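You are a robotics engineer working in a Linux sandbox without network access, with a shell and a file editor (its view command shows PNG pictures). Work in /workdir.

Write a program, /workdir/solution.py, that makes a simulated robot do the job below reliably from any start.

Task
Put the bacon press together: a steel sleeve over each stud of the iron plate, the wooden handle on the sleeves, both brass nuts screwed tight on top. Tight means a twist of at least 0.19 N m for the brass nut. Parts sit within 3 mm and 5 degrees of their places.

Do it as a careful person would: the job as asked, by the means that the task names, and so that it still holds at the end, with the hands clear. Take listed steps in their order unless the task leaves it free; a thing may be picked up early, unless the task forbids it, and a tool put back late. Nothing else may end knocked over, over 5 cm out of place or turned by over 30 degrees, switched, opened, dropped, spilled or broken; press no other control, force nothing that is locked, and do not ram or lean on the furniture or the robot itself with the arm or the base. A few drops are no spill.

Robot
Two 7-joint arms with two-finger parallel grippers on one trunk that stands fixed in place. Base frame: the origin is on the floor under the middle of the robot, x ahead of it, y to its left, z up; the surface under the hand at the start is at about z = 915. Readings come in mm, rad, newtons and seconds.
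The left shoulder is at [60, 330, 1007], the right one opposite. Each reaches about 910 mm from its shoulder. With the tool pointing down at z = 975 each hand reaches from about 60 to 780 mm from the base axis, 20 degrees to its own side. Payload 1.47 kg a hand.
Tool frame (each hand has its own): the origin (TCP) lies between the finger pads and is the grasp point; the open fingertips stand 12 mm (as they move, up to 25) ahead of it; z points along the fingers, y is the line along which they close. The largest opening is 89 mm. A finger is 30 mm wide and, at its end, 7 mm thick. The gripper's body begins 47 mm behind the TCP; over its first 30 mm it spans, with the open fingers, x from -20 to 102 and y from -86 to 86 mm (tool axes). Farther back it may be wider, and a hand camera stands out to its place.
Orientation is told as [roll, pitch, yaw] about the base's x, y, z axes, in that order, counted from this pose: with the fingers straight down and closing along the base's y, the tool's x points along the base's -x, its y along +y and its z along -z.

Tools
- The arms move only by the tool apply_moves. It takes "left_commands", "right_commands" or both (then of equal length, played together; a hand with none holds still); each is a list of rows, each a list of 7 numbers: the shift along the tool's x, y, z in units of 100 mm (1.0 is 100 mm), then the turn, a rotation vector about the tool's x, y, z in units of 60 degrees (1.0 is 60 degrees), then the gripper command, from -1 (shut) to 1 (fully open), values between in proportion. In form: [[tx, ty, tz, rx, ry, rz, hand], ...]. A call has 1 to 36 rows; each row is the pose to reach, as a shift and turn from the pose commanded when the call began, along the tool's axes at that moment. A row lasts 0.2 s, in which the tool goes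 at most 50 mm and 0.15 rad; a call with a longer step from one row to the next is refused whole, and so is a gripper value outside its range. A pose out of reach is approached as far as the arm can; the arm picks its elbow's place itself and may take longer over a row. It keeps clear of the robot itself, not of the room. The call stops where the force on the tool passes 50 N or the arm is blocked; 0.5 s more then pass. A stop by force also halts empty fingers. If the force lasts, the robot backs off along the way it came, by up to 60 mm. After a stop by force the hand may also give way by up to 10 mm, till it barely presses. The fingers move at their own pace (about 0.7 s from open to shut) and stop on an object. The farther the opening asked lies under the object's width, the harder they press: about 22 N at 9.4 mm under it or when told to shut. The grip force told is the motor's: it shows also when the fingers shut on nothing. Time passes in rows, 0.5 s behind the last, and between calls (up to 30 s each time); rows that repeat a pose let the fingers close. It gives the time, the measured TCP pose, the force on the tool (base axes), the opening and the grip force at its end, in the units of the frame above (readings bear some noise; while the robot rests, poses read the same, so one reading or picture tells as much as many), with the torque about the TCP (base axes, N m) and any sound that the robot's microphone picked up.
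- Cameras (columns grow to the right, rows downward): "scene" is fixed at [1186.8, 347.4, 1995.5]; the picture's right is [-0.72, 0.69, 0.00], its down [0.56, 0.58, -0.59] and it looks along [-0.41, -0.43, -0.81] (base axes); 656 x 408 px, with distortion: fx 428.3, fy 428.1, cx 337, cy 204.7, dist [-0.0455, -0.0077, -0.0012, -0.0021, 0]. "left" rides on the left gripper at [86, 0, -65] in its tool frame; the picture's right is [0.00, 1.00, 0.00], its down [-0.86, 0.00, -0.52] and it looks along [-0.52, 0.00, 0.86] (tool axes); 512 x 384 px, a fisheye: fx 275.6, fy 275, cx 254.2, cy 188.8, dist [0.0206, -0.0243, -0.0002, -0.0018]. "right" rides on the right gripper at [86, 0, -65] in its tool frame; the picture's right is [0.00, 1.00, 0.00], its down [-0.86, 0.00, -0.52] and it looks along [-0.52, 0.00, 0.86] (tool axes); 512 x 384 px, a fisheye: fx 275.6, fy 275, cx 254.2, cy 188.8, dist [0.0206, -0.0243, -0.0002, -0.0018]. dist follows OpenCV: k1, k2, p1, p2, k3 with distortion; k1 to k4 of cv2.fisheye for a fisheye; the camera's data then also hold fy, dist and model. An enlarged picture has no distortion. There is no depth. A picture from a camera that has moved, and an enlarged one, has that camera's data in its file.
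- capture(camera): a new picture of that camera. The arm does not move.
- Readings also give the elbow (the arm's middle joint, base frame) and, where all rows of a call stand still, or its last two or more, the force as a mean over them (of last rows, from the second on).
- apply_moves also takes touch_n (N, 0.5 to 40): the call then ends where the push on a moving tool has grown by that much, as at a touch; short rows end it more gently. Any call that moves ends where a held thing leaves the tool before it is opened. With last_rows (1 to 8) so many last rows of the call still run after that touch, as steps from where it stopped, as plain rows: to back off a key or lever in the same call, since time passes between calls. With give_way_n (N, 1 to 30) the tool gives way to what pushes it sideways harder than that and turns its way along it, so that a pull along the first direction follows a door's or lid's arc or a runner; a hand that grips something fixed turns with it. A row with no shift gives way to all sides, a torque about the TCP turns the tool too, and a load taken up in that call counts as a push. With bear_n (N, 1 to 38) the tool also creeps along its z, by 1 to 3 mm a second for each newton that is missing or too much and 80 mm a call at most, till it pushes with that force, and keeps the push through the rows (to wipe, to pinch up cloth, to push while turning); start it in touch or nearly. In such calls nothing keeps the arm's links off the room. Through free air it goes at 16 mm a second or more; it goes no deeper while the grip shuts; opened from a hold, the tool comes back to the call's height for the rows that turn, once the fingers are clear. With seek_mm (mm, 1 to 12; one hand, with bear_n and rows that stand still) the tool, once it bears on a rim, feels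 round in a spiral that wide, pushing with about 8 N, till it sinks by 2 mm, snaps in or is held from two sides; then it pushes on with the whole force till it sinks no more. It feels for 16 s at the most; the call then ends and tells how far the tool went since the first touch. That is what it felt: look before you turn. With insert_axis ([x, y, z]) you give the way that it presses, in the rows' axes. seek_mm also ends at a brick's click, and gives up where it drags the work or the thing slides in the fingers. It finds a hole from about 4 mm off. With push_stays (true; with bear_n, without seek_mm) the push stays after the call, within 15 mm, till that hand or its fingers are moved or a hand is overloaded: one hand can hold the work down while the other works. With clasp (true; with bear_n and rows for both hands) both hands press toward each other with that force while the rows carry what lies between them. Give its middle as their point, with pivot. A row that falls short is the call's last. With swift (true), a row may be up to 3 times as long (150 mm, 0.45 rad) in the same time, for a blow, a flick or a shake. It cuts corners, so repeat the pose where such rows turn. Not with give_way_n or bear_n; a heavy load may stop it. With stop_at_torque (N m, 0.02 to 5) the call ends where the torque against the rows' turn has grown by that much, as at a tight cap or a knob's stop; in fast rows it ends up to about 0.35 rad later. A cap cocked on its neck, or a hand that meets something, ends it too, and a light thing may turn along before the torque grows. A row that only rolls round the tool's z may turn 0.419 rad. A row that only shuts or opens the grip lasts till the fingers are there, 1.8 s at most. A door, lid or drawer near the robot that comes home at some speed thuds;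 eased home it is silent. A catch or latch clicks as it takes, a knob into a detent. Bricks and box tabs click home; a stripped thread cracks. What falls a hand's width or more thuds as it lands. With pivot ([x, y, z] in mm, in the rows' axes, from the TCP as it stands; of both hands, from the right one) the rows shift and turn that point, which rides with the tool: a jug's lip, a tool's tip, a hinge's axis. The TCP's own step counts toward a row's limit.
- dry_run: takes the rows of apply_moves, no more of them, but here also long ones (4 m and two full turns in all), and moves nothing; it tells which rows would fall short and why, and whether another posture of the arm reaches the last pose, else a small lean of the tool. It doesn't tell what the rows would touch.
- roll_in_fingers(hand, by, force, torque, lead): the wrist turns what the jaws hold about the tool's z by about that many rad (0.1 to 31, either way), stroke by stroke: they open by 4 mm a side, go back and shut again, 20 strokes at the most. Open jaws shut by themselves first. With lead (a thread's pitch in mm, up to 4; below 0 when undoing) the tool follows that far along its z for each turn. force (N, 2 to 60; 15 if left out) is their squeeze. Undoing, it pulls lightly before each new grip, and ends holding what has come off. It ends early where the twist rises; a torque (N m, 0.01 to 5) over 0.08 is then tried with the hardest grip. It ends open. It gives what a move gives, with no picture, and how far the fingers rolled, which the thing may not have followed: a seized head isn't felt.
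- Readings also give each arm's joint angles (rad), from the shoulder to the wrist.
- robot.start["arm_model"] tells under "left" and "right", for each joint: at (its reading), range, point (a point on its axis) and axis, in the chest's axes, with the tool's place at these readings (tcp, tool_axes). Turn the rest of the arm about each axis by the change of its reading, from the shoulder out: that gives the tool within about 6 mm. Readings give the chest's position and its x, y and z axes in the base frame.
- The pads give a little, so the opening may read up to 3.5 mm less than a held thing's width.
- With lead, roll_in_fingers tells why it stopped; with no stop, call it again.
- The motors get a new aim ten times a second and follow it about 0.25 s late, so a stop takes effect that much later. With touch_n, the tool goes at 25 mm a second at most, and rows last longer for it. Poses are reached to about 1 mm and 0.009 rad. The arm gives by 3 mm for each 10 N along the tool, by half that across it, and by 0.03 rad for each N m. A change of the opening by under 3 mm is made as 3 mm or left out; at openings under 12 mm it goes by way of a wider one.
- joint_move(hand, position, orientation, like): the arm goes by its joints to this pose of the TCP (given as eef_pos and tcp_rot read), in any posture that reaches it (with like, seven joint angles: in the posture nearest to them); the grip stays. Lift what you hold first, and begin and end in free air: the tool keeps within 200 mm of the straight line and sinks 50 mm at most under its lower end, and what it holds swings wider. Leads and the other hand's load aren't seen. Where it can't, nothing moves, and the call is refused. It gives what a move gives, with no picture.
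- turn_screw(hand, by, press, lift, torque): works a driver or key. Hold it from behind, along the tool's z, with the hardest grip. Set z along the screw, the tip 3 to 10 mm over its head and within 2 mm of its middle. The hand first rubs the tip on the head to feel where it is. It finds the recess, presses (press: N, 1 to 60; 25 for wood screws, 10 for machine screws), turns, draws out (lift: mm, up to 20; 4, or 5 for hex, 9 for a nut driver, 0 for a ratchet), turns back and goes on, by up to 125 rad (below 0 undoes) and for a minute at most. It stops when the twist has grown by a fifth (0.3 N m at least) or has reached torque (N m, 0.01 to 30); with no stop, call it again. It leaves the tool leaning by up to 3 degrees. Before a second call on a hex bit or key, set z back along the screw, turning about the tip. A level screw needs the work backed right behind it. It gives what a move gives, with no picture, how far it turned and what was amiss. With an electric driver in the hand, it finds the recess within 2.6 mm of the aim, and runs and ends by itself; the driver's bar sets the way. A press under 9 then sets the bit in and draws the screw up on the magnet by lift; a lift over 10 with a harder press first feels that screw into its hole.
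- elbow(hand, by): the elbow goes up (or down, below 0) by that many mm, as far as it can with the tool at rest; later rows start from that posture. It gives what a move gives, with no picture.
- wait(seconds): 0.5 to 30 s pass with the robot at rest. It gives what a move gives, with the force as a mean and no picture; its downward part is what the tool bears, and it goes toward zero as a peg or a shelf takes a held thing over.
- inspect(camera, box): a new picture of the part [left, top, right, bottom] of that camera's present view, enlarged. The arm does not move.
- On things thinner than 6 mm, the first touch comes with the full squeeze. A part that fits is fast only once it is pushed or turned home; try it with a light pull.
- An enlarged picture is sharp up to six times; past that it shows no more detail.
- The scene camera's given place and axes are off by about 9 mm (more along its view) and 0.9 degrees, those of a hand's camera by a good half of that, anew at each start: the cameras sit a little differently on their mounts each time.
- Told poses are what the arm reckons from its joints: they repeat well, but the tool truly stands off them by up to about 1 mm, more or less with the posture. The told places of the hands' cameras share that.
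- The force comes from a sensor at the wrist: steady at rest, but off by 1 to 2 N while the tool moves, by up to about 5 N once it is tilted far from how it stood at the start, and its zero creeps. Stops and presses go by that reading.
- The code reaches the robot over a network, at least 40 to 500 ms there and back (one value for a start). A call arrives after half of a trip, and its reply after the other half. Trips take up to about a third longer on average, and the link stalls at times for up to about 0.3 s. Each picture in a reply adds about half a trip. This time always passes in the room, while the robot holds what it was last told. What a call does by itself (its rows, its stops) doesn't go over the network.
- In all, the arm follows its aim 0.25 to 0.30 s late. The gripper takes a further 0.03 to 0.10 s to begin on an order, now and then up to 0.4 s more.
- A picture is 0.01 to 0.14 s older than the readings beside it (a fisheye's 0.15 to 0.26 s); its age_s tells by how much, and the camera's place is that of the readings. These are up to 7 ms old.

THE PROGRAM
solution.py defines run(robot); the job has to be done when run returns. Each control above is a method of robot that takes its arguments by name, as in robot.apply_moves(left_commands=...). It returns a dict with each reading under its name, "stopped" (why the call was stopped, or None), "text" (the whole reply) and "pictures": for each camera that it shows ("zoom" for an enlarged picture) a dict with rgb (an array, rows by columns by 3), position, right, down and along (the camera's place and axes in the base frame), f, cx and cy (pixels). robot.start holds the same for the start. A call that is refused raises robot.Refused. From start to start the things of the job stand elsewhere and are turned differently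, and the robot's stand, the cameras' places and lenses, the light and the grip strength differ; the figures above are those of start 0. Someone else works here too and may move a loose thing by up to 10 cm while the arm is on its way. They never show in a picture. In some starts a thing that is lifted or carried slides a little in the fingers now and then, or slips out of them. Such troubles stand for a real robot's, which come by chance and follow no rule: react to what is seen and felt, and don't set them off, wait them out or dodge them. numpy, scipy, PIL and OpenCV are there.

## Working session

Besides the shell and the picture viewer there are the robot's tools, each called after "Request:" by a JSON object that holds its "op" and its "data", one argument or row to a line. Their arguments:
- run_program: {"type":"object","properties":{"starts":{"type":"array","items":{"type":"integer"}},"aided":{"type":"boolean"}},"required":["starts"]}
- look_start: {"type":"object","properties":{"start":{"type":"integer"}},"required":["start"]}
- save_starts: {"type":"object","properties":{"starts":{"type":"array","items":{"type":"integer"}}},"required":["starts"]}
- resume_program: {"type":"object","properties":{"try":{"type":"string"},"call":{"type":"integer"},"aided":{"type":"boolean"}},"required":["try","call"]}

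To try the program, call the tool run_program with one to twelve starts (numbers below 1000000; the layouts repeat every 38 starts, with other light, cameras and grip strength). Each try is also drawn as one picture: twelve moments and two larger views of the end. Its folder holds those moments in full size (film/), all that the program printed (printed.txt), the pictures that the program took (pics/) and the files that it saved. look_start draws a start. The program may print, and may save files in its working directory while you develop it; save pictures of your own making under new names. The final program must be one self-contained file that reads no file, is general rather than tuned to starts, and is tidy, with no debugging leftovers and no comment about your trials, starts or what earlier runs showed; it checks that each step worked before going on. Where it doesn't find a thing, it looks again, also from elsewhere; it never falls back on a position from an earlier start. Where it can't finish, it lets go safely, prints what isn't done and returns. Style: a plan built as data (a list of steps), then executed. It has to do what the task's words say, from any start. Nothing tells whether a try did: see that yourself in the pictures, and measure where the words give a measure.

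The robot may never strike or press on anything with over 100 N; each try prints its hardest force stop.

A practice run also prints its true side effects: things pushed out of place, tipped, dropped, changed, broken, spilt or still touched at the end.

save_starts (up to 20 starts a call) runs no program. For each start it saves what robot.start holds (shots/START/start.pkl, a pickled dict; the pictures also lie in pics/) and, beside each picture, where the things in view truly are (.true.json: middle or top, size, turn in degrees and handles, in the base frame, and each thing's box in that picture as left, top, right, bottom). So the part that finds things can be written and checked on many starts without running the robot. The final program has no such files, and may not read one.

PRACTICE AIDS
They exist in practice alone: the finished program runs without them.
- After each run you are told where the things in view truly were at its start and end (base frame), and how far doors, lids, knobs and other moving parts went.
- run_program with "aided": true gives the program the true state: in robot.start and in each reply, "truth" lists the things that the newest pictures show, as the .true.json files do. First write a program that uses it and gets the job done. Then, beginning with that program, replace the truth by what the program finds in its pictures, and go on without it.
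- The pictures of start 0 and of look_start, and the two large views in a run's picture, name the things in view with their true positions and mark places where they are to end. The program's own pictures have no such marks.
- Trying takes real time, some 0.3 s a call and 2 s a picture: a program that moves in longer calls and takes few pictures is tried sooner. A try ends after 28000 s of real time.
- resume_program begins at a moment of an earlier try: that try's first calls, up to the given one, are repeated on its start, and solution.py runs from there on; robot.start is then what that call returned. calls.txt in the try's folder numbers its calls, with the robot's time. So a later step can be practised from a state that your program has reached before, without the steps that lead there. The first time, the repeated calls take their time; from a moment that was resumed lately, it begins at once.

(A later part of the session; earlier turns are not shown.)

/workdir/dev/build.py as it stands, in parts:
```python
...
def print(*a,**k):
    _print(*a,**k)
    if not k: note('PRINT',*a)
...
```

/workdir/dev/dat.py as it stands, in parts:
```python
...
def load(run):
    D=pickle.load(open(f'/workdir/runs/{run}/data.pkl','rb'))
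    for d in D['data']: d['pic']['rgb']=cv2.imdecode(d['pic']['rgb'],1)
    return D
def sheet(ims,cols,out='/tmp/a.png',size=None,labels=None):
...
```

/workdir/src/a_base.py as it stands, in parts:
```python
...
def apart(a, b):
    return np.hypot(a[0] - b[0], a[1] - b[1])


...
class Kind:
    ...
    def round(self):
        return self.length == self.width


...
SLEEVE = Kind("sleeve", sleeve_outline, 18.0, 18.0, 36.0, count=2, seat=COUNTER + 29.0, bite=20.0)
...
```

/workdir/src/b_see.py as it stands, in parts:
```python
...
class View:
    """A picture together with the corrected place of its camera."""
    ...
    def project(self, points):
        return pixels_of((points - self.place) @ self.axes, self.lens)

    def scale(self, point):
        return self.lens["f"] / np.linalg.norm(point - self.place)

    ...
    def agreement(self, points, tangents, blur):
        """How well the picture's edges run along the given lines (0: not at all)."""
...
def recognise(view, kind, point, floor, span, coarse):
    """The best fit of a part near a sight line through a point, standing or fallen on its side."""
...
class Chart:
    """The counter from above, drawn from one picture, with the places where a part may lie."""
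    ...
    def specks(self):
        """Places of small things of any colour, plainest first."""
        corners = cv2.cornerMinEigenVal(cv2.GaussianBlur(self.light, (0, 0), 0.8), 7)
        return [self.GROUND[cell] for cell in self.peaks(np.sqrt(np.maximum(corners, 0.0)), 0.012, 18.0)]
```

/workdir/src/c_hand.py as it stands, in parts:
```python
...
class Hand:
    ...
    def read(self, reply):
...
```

```bash
cd /workdir && tail -22 runs/011_start10/solution.py; tail -25 runs/009_start10/solution.py; cut -c1-400 runs/008_start13/printed.txt | tail -22; cat dev/dat.py; cat dev/t8.py
```

```text
        s.dt=time.time()-t
        return r
    def move(s,h,p=None,R=None,grip=None,step=40,hold=1,**k):
        p0,R0=s.pose(h)
        p=p0 if p is None else np.array(p,float); R=R0 if R is None else R
        if grip is not None: s.grip[h]=grip
        d=R0.T@(p-p0); w=Rot.from_matrix(R0.T@R).as_rotvec()
        n=int(max(1,np.ceil(np.linalg.norm(d)/step),np.ceil(np.linalg.norm(w)/0.13)))
        fr=list(np.arange(1,n+1)/n)+[1]*hold
        rows=[[*(d*f/100),*(w*f/np.radians(60)),s.grip[h]] for f in fr]
        return s.call('apply_moves',**{h+'_commands':[[float(x) for x in r] for r in rows]},**k)
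    def show(s,h,tag=''):
        r=s.last
        print(tag,'t',r['t'],r[h+'_eef_pos'],r[h+'_tcp_rot'],'F',r[h+'_ft_force'],'T',r[h+'_torque'],'w',r[h+'_grip_width'],r[h+'_finger_force'],r['stopped'],'dt %.1f'%s.dt,list(r.get('pictures',{})))
def opening(w): return 2*w/89-1
def run(robot):
    g=Rig(robot); h='right'; g.grip[h]=-1
    def zoom(h,box=[184,200,324,340]):
        r=g.call('inspect',camera=h,box=box); print([(t['name'],t['centre'],t['yaw'],t['tilt']) for t in r['truth'] if 'nut' in t['name'] or 'plate' in t['name']][:2])
    def extra(r): print('   >',[l for l in r['text'].split('\n') if not any(l.startswith(k) for k in ('t:','left_','right_','chest'))])
    for tq,f in [(0.25,15),(0.3,60),(0.35,60),(0.45,60),(0.6,60),(0.9,60)]:
        r=g.call('roll_in_fingers',hand=h,by=1.5,lead=1.0,torque=tq,force=f); g.show(h,f'roll {tq}'); extra(r); zoom(h)
    def move(s,h,p=None,R=None,grip=None,step=40,hold=1,**k):
        p0,R0=s.pose(h)
        p=p0 if p is None else np.array(p,float); R=R0 if R is None else R
        if grip is not None: s.grip[h]=grip
        d=R0.T@(p-p0); w=Rot.from_matrix(R0.T@R).as_rotvec()
        n=int(max(1,np.ceil(np.linalg.norm(d)/step),np.ceil(np.linalg.norm(w)/0.13)))
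        fr=list(np.arange(1,n+1)/n)+[1]*hold
        rows=[[*(d*f/100),*(w*f/np.radians(60)),s.grip[h]] for f in fr]
        return s.call('apply_moves',**{h+'_commands':[[float(x) for x in r] for r in rows]},**k)
    def show(s,h,tag=''):
        r=s.last
        print(tag,'t',r['t'],r[h+'_eef_pos'],r[h+'_tcp_rot'],'F',r[h+'_ft_force'],'T',r[h+'_torque'],'w',r[h+'_grip_width'],r[h+'_finger_force'],r['stopped'],'dt %.1f'%s.dt,list(r.get('pictures',{})))
def opening(w): return 2*w/89-1
def run(robot):
    g=Rig(robot); h='right'; g.grip[h]=-1
    def zoom(h,box=[184,200,324,340]):
        r=g.call('inspect',camera=h,box=box); print([(t['name'],t['centre'],t['yaw'],t['tilt']) for t in r['truth'] if 'nut' in t['name'] or 'plate' in t['name']])
    def extra(r): print('   >',[l for l in r['text'].split('\n') if not any(l.startswith(k) for k in ('t:','left_','right_','chest'))],{k:v for k,v in r.items() if not any(k.startswith(q) for q in ('left_','right_','chest','text','truth'))})
    g.show(h) if 0 else None
    p,R=g.pose(h)
    zoom(h)
    g.move(h,p+[0,0,-10],step=1,touch_n=5); g.show(h,'down'); zoom(h)
    for i in range(5):
        r=g.call('roll_in_fingers',hand=h,by=12,lead=1.0,torque=0.25); g.show(h,'roll'); extra(r); zoom(h)
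        if r['stopped']: break
fine t 53.3 [623.3, 63.9, 955.4] [0.001, 0.001, 0.351] F [-0.1, 0.2, 0.0] T [-0.03, 0.0, 0.0] w 40.0 0.0 None dt 1.1 []
grip t 55.2 [623.3, 63.9, 955.3] [0.002, 0.002, 0.342] F [0.0, 0.1, 0.1] T [-0.01, -0.01, 0.0] w 17.6 27.7 None dt 3.4 []
lift t 57.7 [622.3, 64.2, 1050.5] [0.0, 0.0, 0.342] F [0.1, 0.3, -0.4] T [-0.04, 0.02, 0.0] w 17.6 27.6 None dt 4.6 []
fine t 60.2 [526.2, -0.8, 1039.3] [-0.002, 0.0, 0.351] F [0.0, 0.2, -0.7] T [-0.04, 0.0, 0.0] w 17.6 28.6 None dt 3.5 []
touch t 63.4 [525.9, 0.8, 1031.0] [-0.002, 0.0, 0.351] F [-0.2, 0.5, 0.5] T [0.03, -0.06, 0.0] w 16.7 28.3 stopped in row 11 (left hand): the force on the tool changed by as much as was asked; the commanded pose now lies on the row's line, as far along as the tool got dt 5.8 []
seek t 85.0 [528.4, 0.9, 966.0] [-0.003, -0.009, 0.333] F [3.7, 1.8, 6.4] T [-0.06, 0.0, 0.01] w 16.7 27.8 None dt 51.7 []
   > ["left joints allow a turn about the tool's z of: [0.698, -5.76]", 'the left tool went since the first touch: [1.7, -0.4, -0.5]']
down t 86.6 [527.6, 1.0, 966.0] [-0.002, -0.011, 0.351] F [4.0, 1.1, -0.4] T [-0.02, 0.0, -0.01] w 16.7 27.6 stopped in row 4 (left hand): the force on the tool changed by as much as was asked; the commanded pose now lies on the row's line, as far along as the tool got dt 2.4 []
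open t 88.3 [526.1, 0.8, 966.0] [0.005, -0.004, 0.351] F [0.0, 0.1, -0.1] T [-0.01, 0.01, 0.0] w 35.9 0.1 None dt 1.5 []
fine t 98.9 [494.7, 129.0, 942.5] [-0.002, 0.002, 1.416] F [-0.2, 0.5, 0.4] T [-0.08, -0.02, 0.0] w 50.0 0.0 None dt 0.8 []
grip t 100.7 [494.8, 129.0, 942.5] [-0.002, 0.0, 1.407] F [-0.6, 0.6, -0.1] T [-0.07, -0.07, 0.0] w 28.1 27.8 None dt 2.5 []
lift t 103.5 [495.0, 128.7, 1049.8] [-0.002, 0.0, 1.407] F [0.1, 0.1, -0.6] T [-0.02, 0.02, 0.0] w 28.1 28.0 None dt 3.1 []
fine t 106.8 [526.7, -43.2, 1024.2] [-0.003, 0.002, 1.606] F [-0.3, 0.4, -0.9] T [-0.05, -0.04, 0.0] w 28.1 28.1 None dt 1.7 []
touch t 109.6 [527.0, -44.0, 1019.9] [-0.003, 0.0, 1.606] F [0.2, 0.3, 0.4] T [0.01, 0.02, 0.0] w 28.1 27.6 stopped in row 9 (left hand): the force on the tool changed by as much as was asked; the commanded pose now lies on the row's line, as far along as the tool got dt 3.2 []
seek t 114.5 [527.1, -46.0, 1011.7] [-0.026, -0.096, 1.613] F [1.0, -1.5, 0.5] T [0.13, -0.02, -0.02] w 28.1 28.1 stopped in row 3 (left hand): it sank and bears again, or is held from two sides; the commanded pose is now the measured one dt 7.6 []
   > ["left joints allow a turn about the tool's z of: [2.269, -4.363]", 'the left tool went since the first touch: [0.2, -2.0, -7.8]', 'stopped in row 3 (left hand): it sank and bears again, or is held from two sides; the commanded pose is now the measured one']
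down t 116.2 [527.3, -46.0, 1011.6] [-0.026, -0.096, 1.614] F [0.5, -0.5, 0.8] T [0.09, -0.02, -0.01] w 28.1 28.2 stopped in row 4 (left hand): the force on the tool changed by as much as was asked; the commanded pose now lies on the row's line, as far along as the tool got dt 2.1 []
open t 118.0 [527.3, -46.0, 1011.7] [-0.026, -0.096, 1.614] F [-0.1, -0.2, 0.4] T [0.02, -0.01, 0.0] w 50.0 0.0 None dt 1.6 []
fine t 128.6 [567.7, 100.4, 938.7] [-0.012, 0.0, 0.344] F [0.8, 0.9, 4.3] T [0.03, -0.04, 0.01] w 46.4 1.4 None dt 1.2 []
grip t 130.9 [566.8, 99.6, 939.2] [-0.004, 0.002, 0.342] F [-0.8, 0.2, 5.5] T [0.01, -0.02, -0.02] w 0.0 21.4 None dt 2.2 []
lift t 133.6 [568.0, 101.4, 1047.8] [-0.004, 0.003, 0.342] F [0.0, 0.0, -0.1] T [0.01, 0.0, 0.0] w 0.0 21.7 None dt 2.7 []
DROPPED {'name': 'steel sleeve', 'centre': [597.0, 121.0, 923.0], 'size': [18.0, 18.0, 36.0], 'yaw': 77.0, 'tilt': 90, 'foot_top_z': [912.0, 935.0]}
import pickle, cv2, numpy as np
from PIL import Image, ImageDraw
def load(run):
    D=pickle.load(open(f'/workdir/runs/{run}/data.pkl','rb'))
    for d in D['data']: d['pic']['rgb']=cv2.imdecode(d['pic']['rgb'],1)
    return D
def sheet(ims,cols,out='/tmp/a.png',size=None,labels=None):
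    ims=[Image.fromarray(np.ascontiguousarray(i)).convert('RGB') for i in ims]
    if size: ims=[i.resize((size,int(size*i.size[1]/i.size[0])),Image.LANCZOS) for i in ims]
    w=max(i.size[0] for i in ims); h=max(i.size[1] for i in ims)
    M=Image.new('RGB',(w*cols,h*((len(ims)+cols-1)//cols)))
    for i,im in enumerate(ims):
        if labels: ImageDraw.Draw(im).text((3,3),labels[i],fill=(255,0,255))
        M.paste(im,((i%cols)*w,(i//cols)*h))
    M.save(out)
import sys,glob,os,pickle,time
exec(open('/workdir/src/a_base.py').read()+open('/workdir/src/b_see.py').read())
from dat import *
cal=pickle.load(open('/tmp/cal.pkl','rb'))
def seen(view,tcp,axes,points):
    px=view.project(points); inside=(np.abs(px-[256,192])<[252,188]).all(-1)&(np.linalg.norm(px-[256,192],axis=-1)<280)
    eye=(view.place-tcp)@axes; ray=(points-tcp)@axes-eye
    t=(17-eye[0])/np.minimum(ray[...,0],-1e-6); y,z=eye[1]+t*ray[...,1],eye[2]+t*ray[...,2]
    return inside&~((t<1)&(z<29)&(np.abs(y)<np.interp(z,[-28,-10,12,14],[90,26,22,12])))
ims=[]; TF=[]
for run in sorted(glob.glob('/workdir/runs/01[56]*')):
    run=os.path.basename(run); D=load(run)
    for d in D['data']:
        if d['tag']!='surveyA': continue
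        t0=time.time()
        v=View(d['pic'],cal[run,d['side']][0][:6]); ch=Chart(v,seen(v,d['tcp'],d['axes'],Chart.GROUND))
        im=sample(v.rgb,v.project(Chart.GROUND)); im[~ch.seen]//=3
        txt=''
        cell=lambda c:(int((c[1]+560)/2),int((c[0]-160)/2))
        for k,col in((PLATE,(255,0,0)),(HANDLE,(0,200,0)),(NUT,(0,0,255))):
            for g in ch.patches(k):
                g=replace(g,centre=np.r_[g.centre[:2],COUNTER+k.height/2])
                f=v.fit(g,level(k,12,5),2.0); cv2.circle(im,cell(g.centre),4,col,-1)
                e=min([apart(f.centre,t['centre']) for t in d['truth'] if k.name in t['name']]+[999])
                txt+=f' {k.name[0]}:{f.score:.1f}/{e:.0f}'
        sp=ch.specks(); txt+=f' |{len(sp)}'
        for i,p in enumerate(sp):
            cv2.circle(im,cell(p),6,(255,0,255),1)
            mid=v.place+(p-v.place)*(v.place[2]-940)/(v.place[2]-p[2]); mid[2]=933
            f=v.fit(Thing(SLEEVE,mid,np.eye(3)),level(SLEEVE,20),1.0)
            e=min([apart(f.centre,t['centre']) for t in d['truth'] if 'sleeve' in t['name']]+[999])
            TF.append((e<5,f.score))
            if e<5: txt+=f' s#{i}:{f.score:.2f}'
            elif f.score>0.45: txt+=f' F{f.score:.2f}'
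        print(run,d['side'][0],txt,'%.1fs'%(time.time()-t0)); ims.append(im)
sheet(ims[:12],3,'/tmp/a.png')
```

View /workdir/runs/018_start10/film.png

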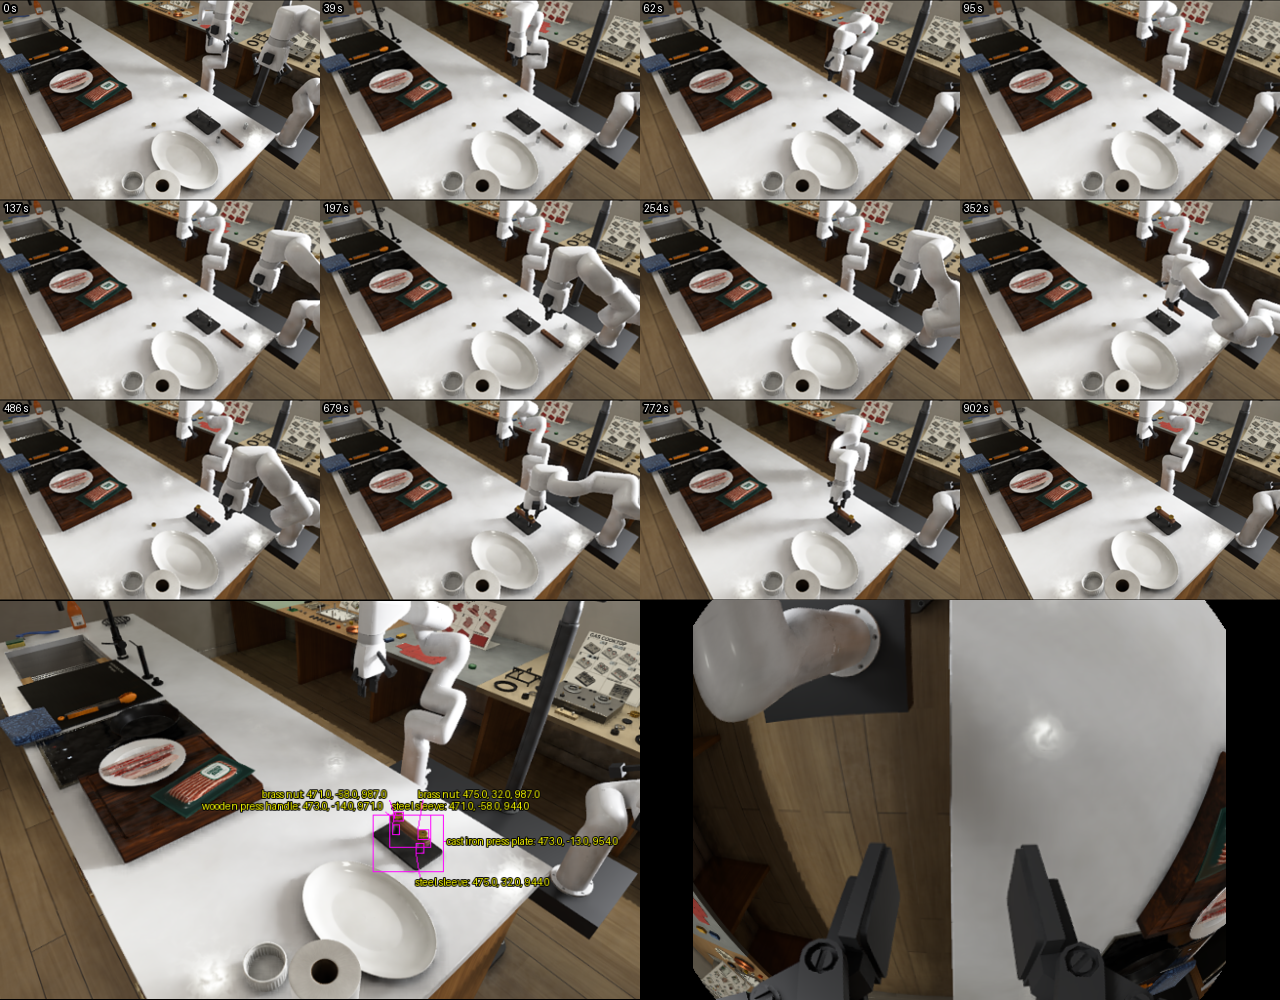

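```bash
cd /workdir && ls runs/018_start0/pics | head -20; ls runs/018_start0/pics | wc -l; cat runs/018_start0/pics/$(ls runs/018_start0/pics | grep zoom.json | head -1); grep -v '   mv' runs/018_start0/log.txt | grep -E 'calibrated|loose sleeve|choose|hover|gripped|studs|hold|slid|depth' | cut -c1-200; grep -v '   mv' runs/018_start8/log.txt | grep -E 'calibrated|loose sleeve|choose|hover|gripped|studs|hold|slid|depth' | cut -c1-200; ls /tmp/cal.pkl; python -c "
import sys; sys.path.insert(0,'dev')
from dat import *
D=load('016_start1'); print(D.keys(), [(d['tag'],d['side'],d['pic']['rgb'].shape) for d in D['data']])
D=load('015_start0'); print(D.keys(), [(d['tag'],d['side'],d['pic']['rgb'].shape) for d in D['data']])"
```

```text
000_left.json
000_left.png
000_right.json
000_right.png
000_scene.json
000_scene.png
003_left.json
003_left.png
005_zoom.json
005_zoom.png
006_zoom.json
006_zoom.png
007_zoom.json
007_zoom.png
008_zoom.json
008_zoom.png
009_zoom.json
009_zoom.png
010_zoom.json
010_zoom.png
294
{"position": [303.7, 188.4, 1254.7], "right": [0.0019, 1.0, 0.001], "down": [0.8558, -0.0022, 0.5173], "along": [0.5173, -0.0001, -0.8558], "f": 1045.8, "cx": 796.1, "cy": 37.9, "age_s": 0.172}  27   loose sleeve [552.97 304.56 933.  ] 1.61 True
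  30   loose sleeve [356.78 326.75 924.  ] 1.04 False
  65 calibrated left nut [423.01  -0.59 922.58] [ 3.42 -0.86 -3.99] [ 0.09 -0.31 -0.02] 8 0.14
 101   loose sleeve [603.81 -43.94 932.  ] 1.18 False
 104   loose sleeve [542.68 -73.67 932.  ] 0.99 False
 148 calibrated right nut [422.06   1.26 922.04] [-0.31  1.93  2.38] [-0.04  0.09 -0.13] 8 0.16
 182   loose sleeve [551.92 307.21 933.  ] 1.53 True
 184   loose sleeve [354.06 329.84 924.  ] 1.01 False
 227 choose sleeve cost 0.7 left [551.92 307.21 933.  ] hd -210 lean 0.0 -> [549.21  44.85 944.  ] 124
 241  hover [552.3  308.03 933.  ] 1.82
 257  gripped [-1.62 -1.27  0.  ] 1.59
 269  studs [0.18 2.52 0.  ] 1.81
 271  hold [ 1.02 -0.86  0.  ] 1.48 1.59
 271  slid [ 1.16 -0.83 -0.06] [ 0.    0.35 -0.  ] 1.51
 294  seat depth [ 0.42 -0.09  0.35]
 330   loose sleeve [353.87 329.74 924.  ] 1.05 False
 363 choose sleeve cost 14.4 left [353.87 329.74 924.  ] hd -193 lean -28.0 -> [430.  60. 933.] 150
 372  hover [361.55 335.05 924.  ] 0.37
 401   loose sleeve [639.43 -71.24 924.  ] 1.36 False
 439 choose sleeve cost 42.5 right [639.43 -71.24 924.  ] hd -130 lean 62.0 -> [400. -60. 933.] -120
 452  hover [643.45 -63.98 924.  ] 0.09
 486   loose sleeve [353.99 329.73 924.  ] 1.02 False
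 525 choose sleeve cost 14.4 left [353.99 329.73 924.  ] hd -194 lean -28.0 -> [430.  60. 933.] 150
 536  hover [341.98 317.36 924.  ] 0.28
 572   loose sleeve [ 316.72 -173.35  924.  ] 1.15 False
 611 choose sleeve cost 14.1 right [ 316.72 -173.35  924.  ] hd -179 lean -28.0 -> [400. -60. 933.] 180
 622  hover [ 323.92 -175.87  924.  ] 0.15
 658   loose sleeve [ 316.89 -173.45  924.  ] 1.19 False
 695 choose sleeve cost 14.1 right [ 316.89 -173.45  924.  ] hd -179 lean -28.0 -> [400. -60. 933.] 180
 709  hover [ 324.65 -178.83  924.  ] 0.13
 743   loose sleeve [636.09 -77.58 924.  ] 1.2 False
 775 choose sleeve cost 42.5 right [636.09 -77.58 924.  ] hd -132 lean 62.0 -> [400. -60. 933.] -120
 787  hover [631.97 -78.53 924.  ] 0.13
  32   loose sleeve [607.23  76.21 932.  ] 1.0 False
  34   loose sleeve [529.93 -23.55 933.  ] 1.68 True
  71 calibrated left sleeve [533.84 -25.81 933.01] [-1.57  2.27  5.  ] [-0.19 -0.27  0.38] 8 0.14
 110   loose sleeve [537.89 -24.58 933.  ] 1.52 True
 112   loose sleeve [360.34  97.94 924.  ] 1.35 False
 155 calibrated right sleeve [531.63 -24.6  932.96] [2.57 0.23 5.67] [ 0.21  0.32 -0.58] 8 0.28
 197   loose sleeve [531.77 -26.05 933.  ] 1.75 True
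 199   loose sleeve [686.59  44.29 932.  ] 1.35 False
 233 choose sleeve cost 1.1 right [531.77 -26.05 933.  ] hd -135 lean 10.0 -> [634.67 -53.68 944.  ] -142
 246  hover [531.79 -24.64 933.  ] 1.73
 260  gripped [-0.36  0.5   0.  ] 1.56
 269  studs [-1.4   4.22  0.  ] 2.16
 270  hold [ 0.26 -0.63  0.05] 1.61 1.56
 271  slid [ 0.44 -0.61 -0.29] [ 0.   -0.54 -0.  ] 1.66
 291  seat depth [-0.1   0.22  0.39]
 334   loose sleeve [609.62  72.09 932.  ] 1.04 False
 353 choose sleeve cost 13.8 left [609.62  72.09 932.  ] hd -105 lean -28.0 -> [430.   0. 933.] -150
 367  hover [615.33  68.84 932.  ] 0.47
 407   loose sleeve [610.82  72.45 932.  ] 1.01 False
 407 choose sleeve cost 15.1 left [610.82  72.45 932.  ] hd -103 lean -28.0 -> [490. -30. 933.] -150
 414  hover [614.96  68.38 932.  ] 0.46
 455   loose sleeve [610.94  72.44 932.  ] 1.03 False
 455 choose sleeve cost 15.1 left [610.94  72.44 932.  ] hd -103 lean -28.0 -> [490. -30. 933.] -150
 465  hover [615.    68.38 932.  ] 0.45
 514   loose sleeve [611.01  72.07 932.  ] 1.03 False
 514 choose sleeve cost 15.1 left [611.01  72.07 932.  ] hd -103 lean -28.0 -> [490. -30. 933.] -150
 521  hover [615.1  68.6 932. ] 0.43
 568   loose sleeve [610.66  72.21 932.  ] 1.05 False
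 568 choose sleeve cost 15.1 left [610.66  72.21 932.  ] hd -104 lean -28.0 -> [460. -60. 933.] -150
 576  hover [615.47  69.16 932.  ] 0.45
 618   loose sleeve [610.98  71.88 932.  ] 1.03 False
 673 choose sleeve cost 13.8 left [610.98  71.88 932.  ] hd -104 lean -28.0 -> [430.   0. 933.] -150
 688  hover [616.98  75.32 932.  ] 0.5
/tmp/cal.pkl
dict_keys(['data', 'lens', 'mount']) [('surveyA', 'left', (384, 512, 3)), ('surveyB', 'left', (384, 512, 3)), ('surveyA', 'right', (384, 512, 3)), ('surveyB', 'right', (384, 512, 3)), ('cal steel sleeve', 'left', (512, 512, 3)), ('shut', 'left', (512, 512, 3)), ('open', 'left', (512, 512, 3)), ('half', 'left', (512, 512, 3)), ('cal steel sleeve', 'left', (512, 512, 3)), ('cal steel sleeve', 'left', (512, 512, 3)), ('cal steel sleeve', 'left', (512, 512, 3)), ('cal steel sleeve', 'left', (512, 512, 3)), ('cal steel sleeve', 'left', (512, 512, 3)), ('cal steel sleeve', 'left', (512, 512, 3)), ('cal steel sleeve', 'left', (512, 512, 3)), ('hover steel sleeve', 'left', (512, 512, 3)), ('hover wooden press handle', 'left', (512, 512, 3)), ('stud', 'left', (512, 512, 3)), ('plate', 'left', (384, 512, 3)), ('stud', 'left', (512, 512, 3)), ('cal brass nut', 'right', (512, 512, 3)), ('shut', 'right', (512, 512, 3)), ('open', 'right', (512, 512, 3)), ('half', 'right', (512, 512, 3)), ('cal brass nut', 'right', (512, 512, 3)), ('cal brass nut', 'right', (512, 512, 3)), ('cal brass nut', 'right', (512, 512, 3)), ('cal brass nut', 'right', (512, 512, 3)), ('cal brass nut', 'right', (512, 512, 3)), ('cal brass nut', 'right', (512, 512, 3)), ('cal brass nut', 'right', (512, 512, 3)), ('hover brass nut', 'right', (512, 512, 3)), ('hover brass nut', 'right', (512, 512, 3)), ('hover steel sleeve', 'right', (512, 512, 3)), ('stud', 'right', (512, 512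, 3)), ('plate', 'right', (384, 512, 3)), ('stud', 'right', (512, 512, 3)), ('stud', 'right', (512, 512, 3))]
dict_keys(['data', 'lens', 'mount']) [('surveyA', 'left', (384, 512, 3)), ('surveyB', 'left', (384, 512, 3)), ('surveyA', 'right', (384, 512, 3)), ('surveyB', 'right', (384, 512, 3)), ('cal steel sleeve', 'left', (512, 512, 3)), ('shut', 'left', (512, 512, 3)), ('open', 'left', (512, 512, 3)), ('half', 'left', (512, 512, 3)), ('cal steel sleeve', 'left', (512, 512, 3)), ('cal steel sleeve', 'left', (512, 512, 3)), ('cal steel sleeve', 'left', (512, 512, 3)), ('cal steel sleeve', 'left', (512, 512, 3)), ('cal steel sleeve', 'left', (512, 512, 3)), ('cal steel sleeve', 'left', (512, 512, 3)), ('cal steel sleeve', 'left', (512, 512, 3)), ('hover brass nut', 'left', (512, 512, 3)), ('hover steel sleeve', 'left', (512, 512, 3)), ('hover wooden press handle', 'left', (512, 512, 3)), ('stud', 'left', (512, 512, 3)), ('plate', 'left', (384, 512, 3)), ('stud', 'left', (512, 512, 3)), ('stud', 'left', (512, 512, 3)), ('cal brass nut', 'right', (512, 512, 3)), ('shut', 'right', (512, 512, 3)), ('open', 'right', (512, 512, 3)), ('half', 'right', (512, 512, 3)), ('cal brass nut', 'right', (512, 512, 3)), ('cal brass nut', 'right', (512, 512, 3)), ('cal brass nut', 'right', (512, 512, 3)), ('cal brass nut', 'right', (512, 512, 3)), ('cal brass nut', 'right', (512, 512, 3)), ('cal brass nut', 'right', (512, 512, 3)), ('cal brass nut', 'right', (512, 512, 3)), ('hover brass nut', 'right', (512, 512, 3)), ('hover steel sleeve', 'right', (512, 512, 3)), ('stud', 'right', (512, 512, 3)), ('plate', 'right', (384, 512, 3)), ('stud', 'right', (512, 512, 3)), ('stud', 'right', (512, 512, 3))]
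```

```bash
cd /workdir && cat > dev/t10.py <<'E'
import sys,glob,os,pickle,time,json
exec(open('/workdir/src/a_base.py').read()+open('/workdir/src/b_see.py').read())
sys.path.insert(0,'/workdir/dev')
from dat import *
def pointwise(view,thing,blur=None):
    o=thing.kind.outline((view.place-thing.centre)@thing.axes)
    p,t=thing.centre+o[:,:3]@thing.axes.T,o[:,3:]@thing.axes.T
    blur=blur or round(max(view.scale(thing.centre)*0.1,1.0),1)
    return view.agreement(p[:,None],t[:,None],blur),p
cal=pickle.load(open('/tmp/cal.pkl','rb'))
rows=[]; ims=[]; labs=[]
for run in sorted(glob.glob('/workdir/runs/01[56]*')):
    run=os.path.basename(run); D=load(run)
    for d in D['data']:
        if d['tag'] not in('surveyA',): continue
        v=View(d['pic'],cal[run,d['side']][0][:6])
        px=v.project(Chart.GROUND); inside=(np.abs(px-[256,192])<[252,188]).all(-1)&(np.linalg.norm(px-[256,192],axis=-1)<275)
        eye=(v.place-d['tcp'])@d['axes']; ray=(Chart.GROUND-v.place)@d['axes']
        t=(17-eye[0])/np.minimum(ray[...,0],-1e-6); y,z=eye[1]+t*ray[...,1],eye[2]+t*ray[...,2]
        seen=inside&~((t<1)&(z<29)&(np.abs(y)<np.interp(z,[-36,-14,12,14],[90,24,20,11])))
        ch=Chart(v,seen)
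        for i,p in enumerate(ch.specks()[:16]):
            f=recognise(v,SLEEVE,p,915,18,1.5)
            e=min([apart(f.centre,t['centre']) for t in d['truth'] if 'sleeve' in t['name']]+[999])
            a,_=pointwise(v,f); s=np.sort(a)
            rows.append((run,d['side'],i,e,f.upright,f.score,s[:len(s)//2].mean(),s[:len(s)*2//3].mean(),np.median(a)))
pickle.dump(rows,open('/tmp/rows.pkl','wb'))
for name,sel in(('true',lambda r:r[3]<6),('false',lambda r:r[3]>=6)):
    R=[r for r in rows if sel(r)]
    print(name,len(R))
    for r in sorted(R,key=lambda r:r[6]*(1 if name=='true' else -1))[:18]: print('  ',r[0],r[1],r[2],round(r[3]),r[4],np.round(r[5:],2))
E
time python dev/t10.py
```

```text
true 46
   016_start12 left 3 2 True [0.76 0.06 0.33 0.97]
   016_start15 right 1 2 True [0.87 0.22 0.47 1.09]
   016_start1 right 1 1 True [0.79 0.26 0.44 0.8 ]
   015_start2 left 11 5 False [0.73 0.33 0.45 0.7 ]
   016_start1 right 5 2 True [0.87 0.37 0.53 0.91]
   015_start5 left 0 2 True [0.86 0.39 0.57 1.  ]
   016_start24 left 7 0 True [0.84 0.41 0.56 0.87]
   015_start0 left 14 5 True [0.83 0.43 0.58 0.98]
   016_start7 right 0 2 True [1.03 0.45 0.66 1.2 ]
   016_start1 left 4 1 True [0.89 0.46 0.63 1.06]
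   015_start4 left 2 3 True [0.98 0.49 0.66 1.14]
   015_start5 right 3 2 True [1.01 0.5  0.69 1.05]
   016_start18 right 0 2 True [0.96 0.55 0.7  1.02]
   016_start8 right 10 2 True [1.   0.55 0.73 1.12]
   016_start24 right 0 1 True [1.   0.56 0.71 1.03]
   016_start8 right 1 2 True [1.05 0.59 0.77 1.16]
   016_start18 left 3 2 True [1.02 0.6  0.75 1.12]
   015_start2 right 12 1 True [1.09 0.65 0.8  1.15]
false 466
   016_start7 right 8 67 True [1.15 0.93 1.   1.18]
   016_start21 left 4 308 True [1.19 0.77 0.93 1.32]
   016_start7 left 8 197 True [1.17 0.73 0.9  1.35]
   016_start11 left 1 143 True [1.13 0.67 0.86 1.31]
   015_start4 right 1 254 True [1.18 0.64 0.86 1.31]
   015_start5 right 1 98 True [1.09 0.61 0.79 1.18]
   016_start17 right 9 273 True [1.02 0.59 0.71 0.95]
   015_start2 right 6 332 True [1.06 0.55 0.75 1.27]
   016_start17 left 3 209 True [1.08 0.55 0.74 1.26]
   016_start6 right 1 339 True [1.04 0.54 0.73 1.2 ]
   015_start5 left 2 117 True [1.01 0.54 0.72 1.18]
   015_start4 right 15 586 False [1.03 0.49 0.72 1.3 ]
   016_start9 right 8 244 False [1.56 0.48 0.75 1.26]
   015_start0 right 2 237 True [1.06 0.48 0.69 1.21]
   016_start9 right 14 244 False [1.54 0.46 0.72 1.22]
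   016_start9 right 4 276 True [0.98 0.46 0.62 1.02]
   016_start1 right 3 67 True [1.   0.46 0.67 1.15]
   016_start8 left 5 48 False [0.96 0.44 0.62 1.05]
real	2m9.705s
user	2m3.855s
sys	0m0.380s
```

```bash
cd /workdir && cat > dev/t11.py <<'E'
import sys,glob,os,pickle,time,json
exec(open('/workdir/src/a_base.py').read()+open('/workdir/src/b_see.py').read())
sys.path.insert(0,'/workdir/dev')
from dat import *
from multiprocessing import Pool
def pointwise(view,thing,blur=None):
    o=thing.kind.outline((view.place-thing.centre)@thing.axes)
    p,t=thing.centre+o[:,:3]@thing.axes.T,o[:,3:]@thing.axes.T
    blur=blur or round(max(view.scale(thing.centre)*0.1,1.0),1)
    return view.agreement(p[:,None],t[:,None],blur),p
cal=pickle.load(open('/tmp/cal.pkl','rb'))
def work(run):
    cv2.setNumThreads(1)
    rows=[]
    run=os.path.basename(run); D=load(run); st=run.split('start')[1]
    T=[]
    for f in glob.glob(f'/workdir/shots/{st}/pics/*.true.json'):
        j=json.load(open(f)); T+=j if isinstance(j,list) else j.get('things',j)
    for d in D['data']:
        if d['tag'] not in('surveyA',): continue
        v=View(d['pic'],cal[run,d['side']][0][:6])
        px=v.project(Chart.GROUND); inside=(np.abs(px-[256,192])<[252,188]).all(-1)&(np.linalg.norm(px-[256,192],axis=-1)<275)
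        eye=(v.place-d['tcp'])@d['axes']; ray=(Chart.GROUND-v.place)@d['axes']
        t=(17-eye[0])/np.minimum(ray[...,0],-1e-6); y,z=eye[1]+t*ray[...,1],eye[2]+t*ray[...,2]
        seen=inside&~((t<1)&(z<29)&(np.abs(y)<np.interp(z,[-36,-14,12,14],[90,24,20,11])))
        ch=Chart(v,seen)
        for i,p in enumerate(ch.specks()[:16]):
            f=recognise(v,SLEEVE,p,915,18,1.5)
            e,nm=min([(apart(f.centre,t['centre']),t['name']) for t in list(d['truth'])+T if 'centre' in t and ('sleeve' in t['name'] or 'nut' in t['name'])]+[(999,'')])
            a,pts=pointwise(v,f); s=np.sort(a)
            c=v.project(f.centre); M=np.array([[4,0,80-4*c[0]],[0,4,80-4*c[1]]],float)
            im=cv2.warpAffine(v.rgb,M,(160,160),flags=cv2.INTER_CUBIC)
            for q in v.project(pts)[::2]: cv2.circle(im,tuple(int(z) for z in (q-c)*4+80),0,(255,0,0))
            rows.append((run,d['side'],i,e,nm,f.upright,f.score,s[:len(s)//2].mean(),im))
    return rows
with Pool(2) as P: rows=sum(P.map(work,sorted(glob.glob('/workdir/runs/01[56]*'))),[])
pickle.dump(rows,open('/tmp/rows.pkl','wb'))
tr=lambda r:r[3]<7 and 'sleeve' in r[4]
A=sorted([r for r in rows if tr(r)],key=lambda r:r[7])[:16]; B=sorted([r for r in rows if not tr(r)],key=lambda r:-r[7])[:32]
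sheet([r[-1] for r in A+B],8,labels=['%s %.0f %s %.2f %.2f'%(r[0][9:],r[3],r[4][:2],r[6],r[7]) for r in A+B])
E
time python dev/t11.py
```

```text
real	1m12.318s
user	2m3.499s
sys	0m0.469s
```

View /tmp/a.png

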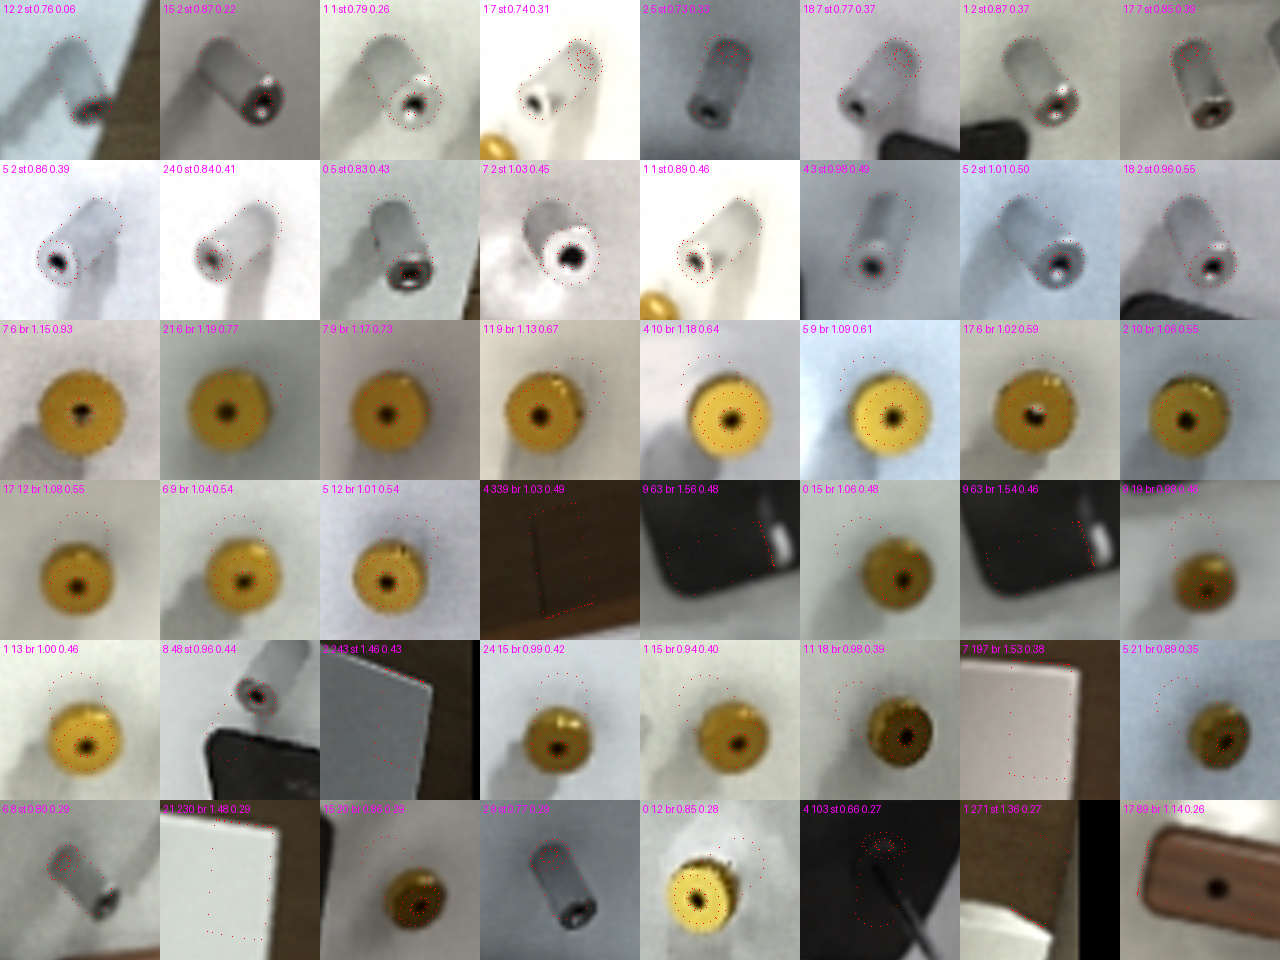

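```bash
cd /workdir && cat > dev/t12.py <<'E'
import sys,glob,os,pickle,time,json,re
exec(open('/workdir/src/a_base.py').read()+open('/workdir/src/b_see.py').read())
sys.path.insert(0,'/workdir/dev')
from dat import *
from multiprocessing import Pool
def pointwise(view,thing,blur=None):
    o=thing.kind.outline((view.place-thing.centre)@thing.axes)
    p,t=thing.centre+o[:,:3]@thing.axes.T,o[:,3:]@thing.axes.T
    blur=blur or round(max(view.scale(thing.centre)*0.1,1.0),1)
    return view.agreement(p[:,None],t[:,None],blur),p
def work(run):
    cv2.setNumThreads(1); rows=[]; seen=set()
    log=open(run+'/log.txt').read(); fix={}
    for m in re.finditer(r'calibrated (\w+) \w+ \[.*?\] \[(.*?)\] \[(.*?)\]',log):
        fix[m[1]]=np.r_[np.array(m[2].split(),float),np.radians(np.array(m[3].split(),float))]
    cands=[(m[1],np.array(m[2].split(),float),float(m[3]),m[4]=='True') for m in re.finditer(r'loose (\w+) \[(.*?)\] ([\d.]+) (\w+)',log)]
    side='left'
    for f in sorted(glob.glob(run+'/pics/*.json')):
        if 'zoom' not in f:
            side='right' if 'right' in f else 'left'; continue
        j=json.load(open(f)); 
        if j['position'][2]<1200: continue
        j['rgb']=cv2.imread(f[:-4]+'png')[...,::-1]; j['position']=np.array(j['position'])
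        v=View(j,fix[side]); n=j['rgb'].shape[0]/2
        for k,c,sc,up in cands:
            if k!='sleeve' or np.linalg.norm(v.project(c)-n)>n*0.35: continue
            key=(tuple(np.round(c/25)),tuple(np.round(v.place/20)))
            if key in seen: continue
            seen.add(key)
            g=recognise(v,SLEEVE,c,923 if abs(c[2]-932)<.1 else 915,16,0.9); a,pts=pointwise(v,g); s=np.sort(a)
            im=np.ascontiguousarray(v.rgb)
            for q in v.project(pts): cv2.circle(im,tuple(int(z) for z in q),2,(255,0,0),-1)
            rows.append((run[-7:],g.upright,g.score,s[:len(s)//2].mean(),np.minimum(a,1.2).mean(),im))
    return rows
with Pool(2) as P: rows=sum(P.map(work,sorted(glob.glob('/workdir/runs/018*'))),[])
rows.sort(key=lambda r:-r[3])
sheet([r[-1] for r in rows[:48]],8,size=160,labels=['%d %.2f %.2f %.2f'%r[1:5] for r in rows[:48]])
E
time python dev/t12.py
```

```text
real	0m12.771s
user	0m12.527s
sys	0m0.548s
```

View /tmp/a.png

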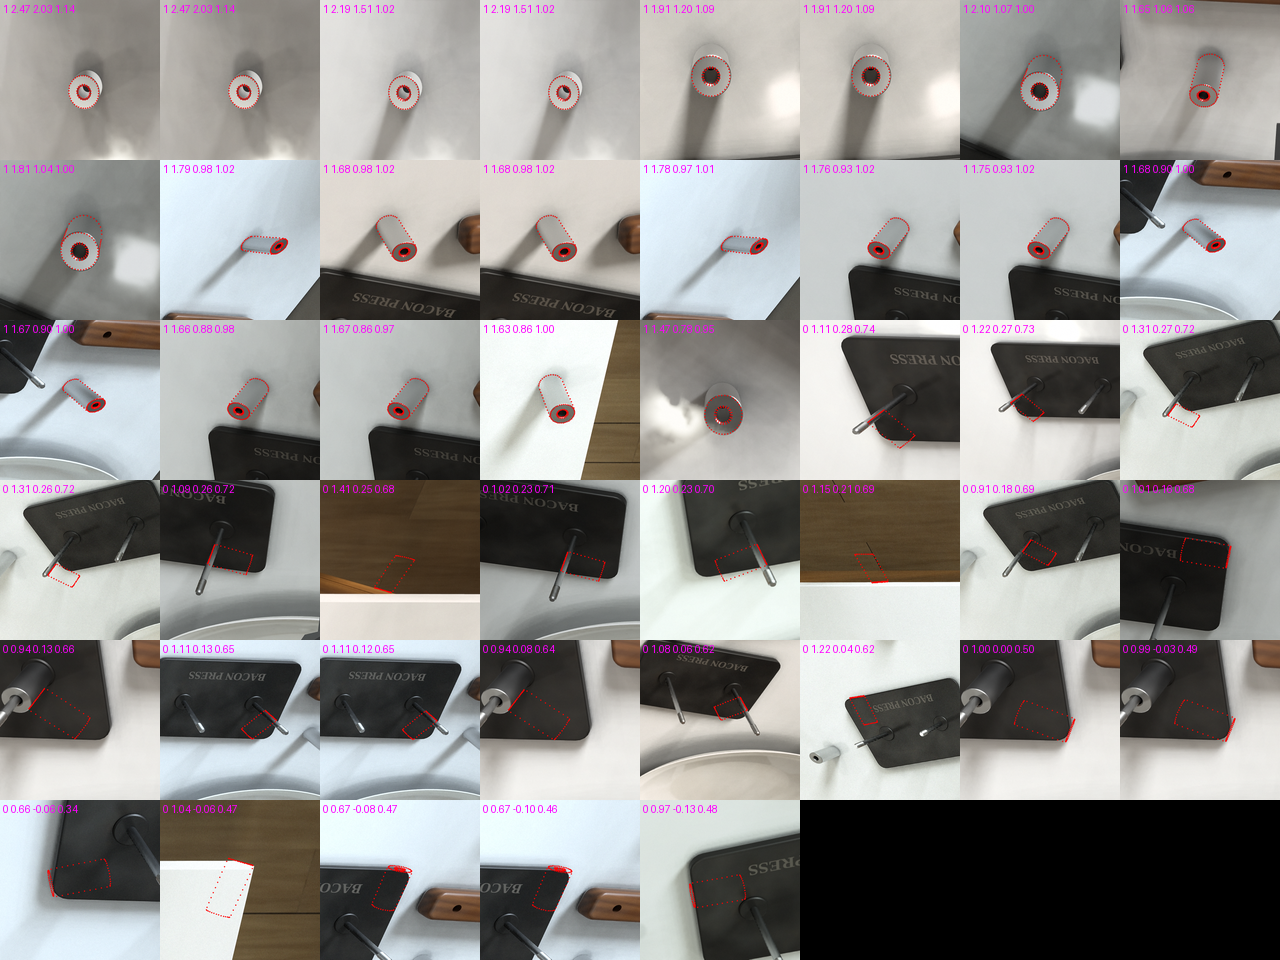

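```bash
cd /workdir && cat > dev/t13.py <<'E'
import sys,glob,os,json,re,numpy as np
from scipy.spatial.transform import Rotation as R
run=sys.argv[1]
calls=[l.split() for l in open(run+'/calls.txt')]
mv=[(m[1],np.array(m[2].split(),float),l) for l in open(run+'/log.txt') for m in [re.search(r'mv (\w) \d+ \{.*?\} \[(.*?)\]',l)] if m]
print(calls[:8],len(mv),sum(c[-1]=='apply_moves' for c in calls))
pics=sorted(glob.glob(run+'/pics/*.json'))[3:]
print(len(pics),sum(c[-1] in('capture','inspect') for c in calls))
c,s=0.8566,0.5160
j=json.load(open(run+'/pics/000_left.json')); print(j)
M=np.array([[0,1,0],[-c,0,-s],[-s,0,c]]).T
i=k=0; last=None; out=[]
for cl in calls:
    if cl[-1]=='apply_moves': last=mv[i]; i+=1
    if cl[-1] in('capture','inspect'):
        j=json.load(open(pics[k])); k+=1
        if last is None: continue
        A=np.array([j['right'],j['down'],j['along']]).T@M.T
        tcp=np.array(j['position'])-A@[86,0,-65]
        out.append((tcp-last[1])@A); last=None
out=np.array(out); np.set_printoptions(precision=2,suppress=True); print(out.mean(0),out.std(0)); print(out[::3])
E
python dev/t13.py runs/018_start10
```

```text
[['1', '3.5', 's', 'apply_moves'], ['2', '5.0', 's', 'apply_moves'], ['3', '5.1', 's', 'capture'], ['4', '6.0', 's', 'inspect'], ['5', '6.3', 's', 'inspect'], ['6', '6.6', 's', 'inspect'], ['7', '7.1', 's', 'inspect'], ['8', '11.1', 's', 'inspect']] 185 185
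184 184
{'position': [261.4, 179.9, 1328.6], 'right': [0.0053, 1.0, -0.005], 'down': [0.8544, -0.002, 0.5197], 'along': [0.5197, -0.0071, -0.8544], 'f': 275.6, 'cx': 254.2, 'cy': 188.8, 'fy': 275.0, 'dist': [0.0206, -0.0243, -0.0002, -0.0018], 'model': 'fisheye', 'age_s': 0.209}
[ 0.41 -0.38  0.39] [0.74 0.93 0.28]
[[-0.49 -1.58  0.25]
 [ 1.74 -0.56  0.15]
 [ 1.38  1.07  0.59]
 [ 0.27  0.45  0.5 ]
 [ 0.66 -0.46  0.5 ]
 [ 0.09 -0.67  0.47]
 [-0.46 -1.46  0.17]
 [ 1.65  0.15  0.13]
 [-0.12 -1.22  0.18]
 [-0.61  1.32  0.81]
 [-0.26 -1.2   0.08]
 [ 0.28  0.41  0.33]
 [-0.37 -1.38  0.04]
 [ 0.73 -0.7   0.69]
 [-0.36 -1.21  0.12]
 [ 1.61 -0.44  0.06]
 [ 0.45 -1.59  0.4 ]
 [ 0.42 -0.85  0.98]
 [ 0.54  0.94  0.47]
 [ 0.23 -0.58  0.81]
 [ 0.16  0.97  0.2 ]
 [-0.12 -0.88  0.52]
 [ 2.05  0.96  0.49]
 [ 1.56  0.85  0.64]
 [ 0.38 -0.59  0.55]]
```

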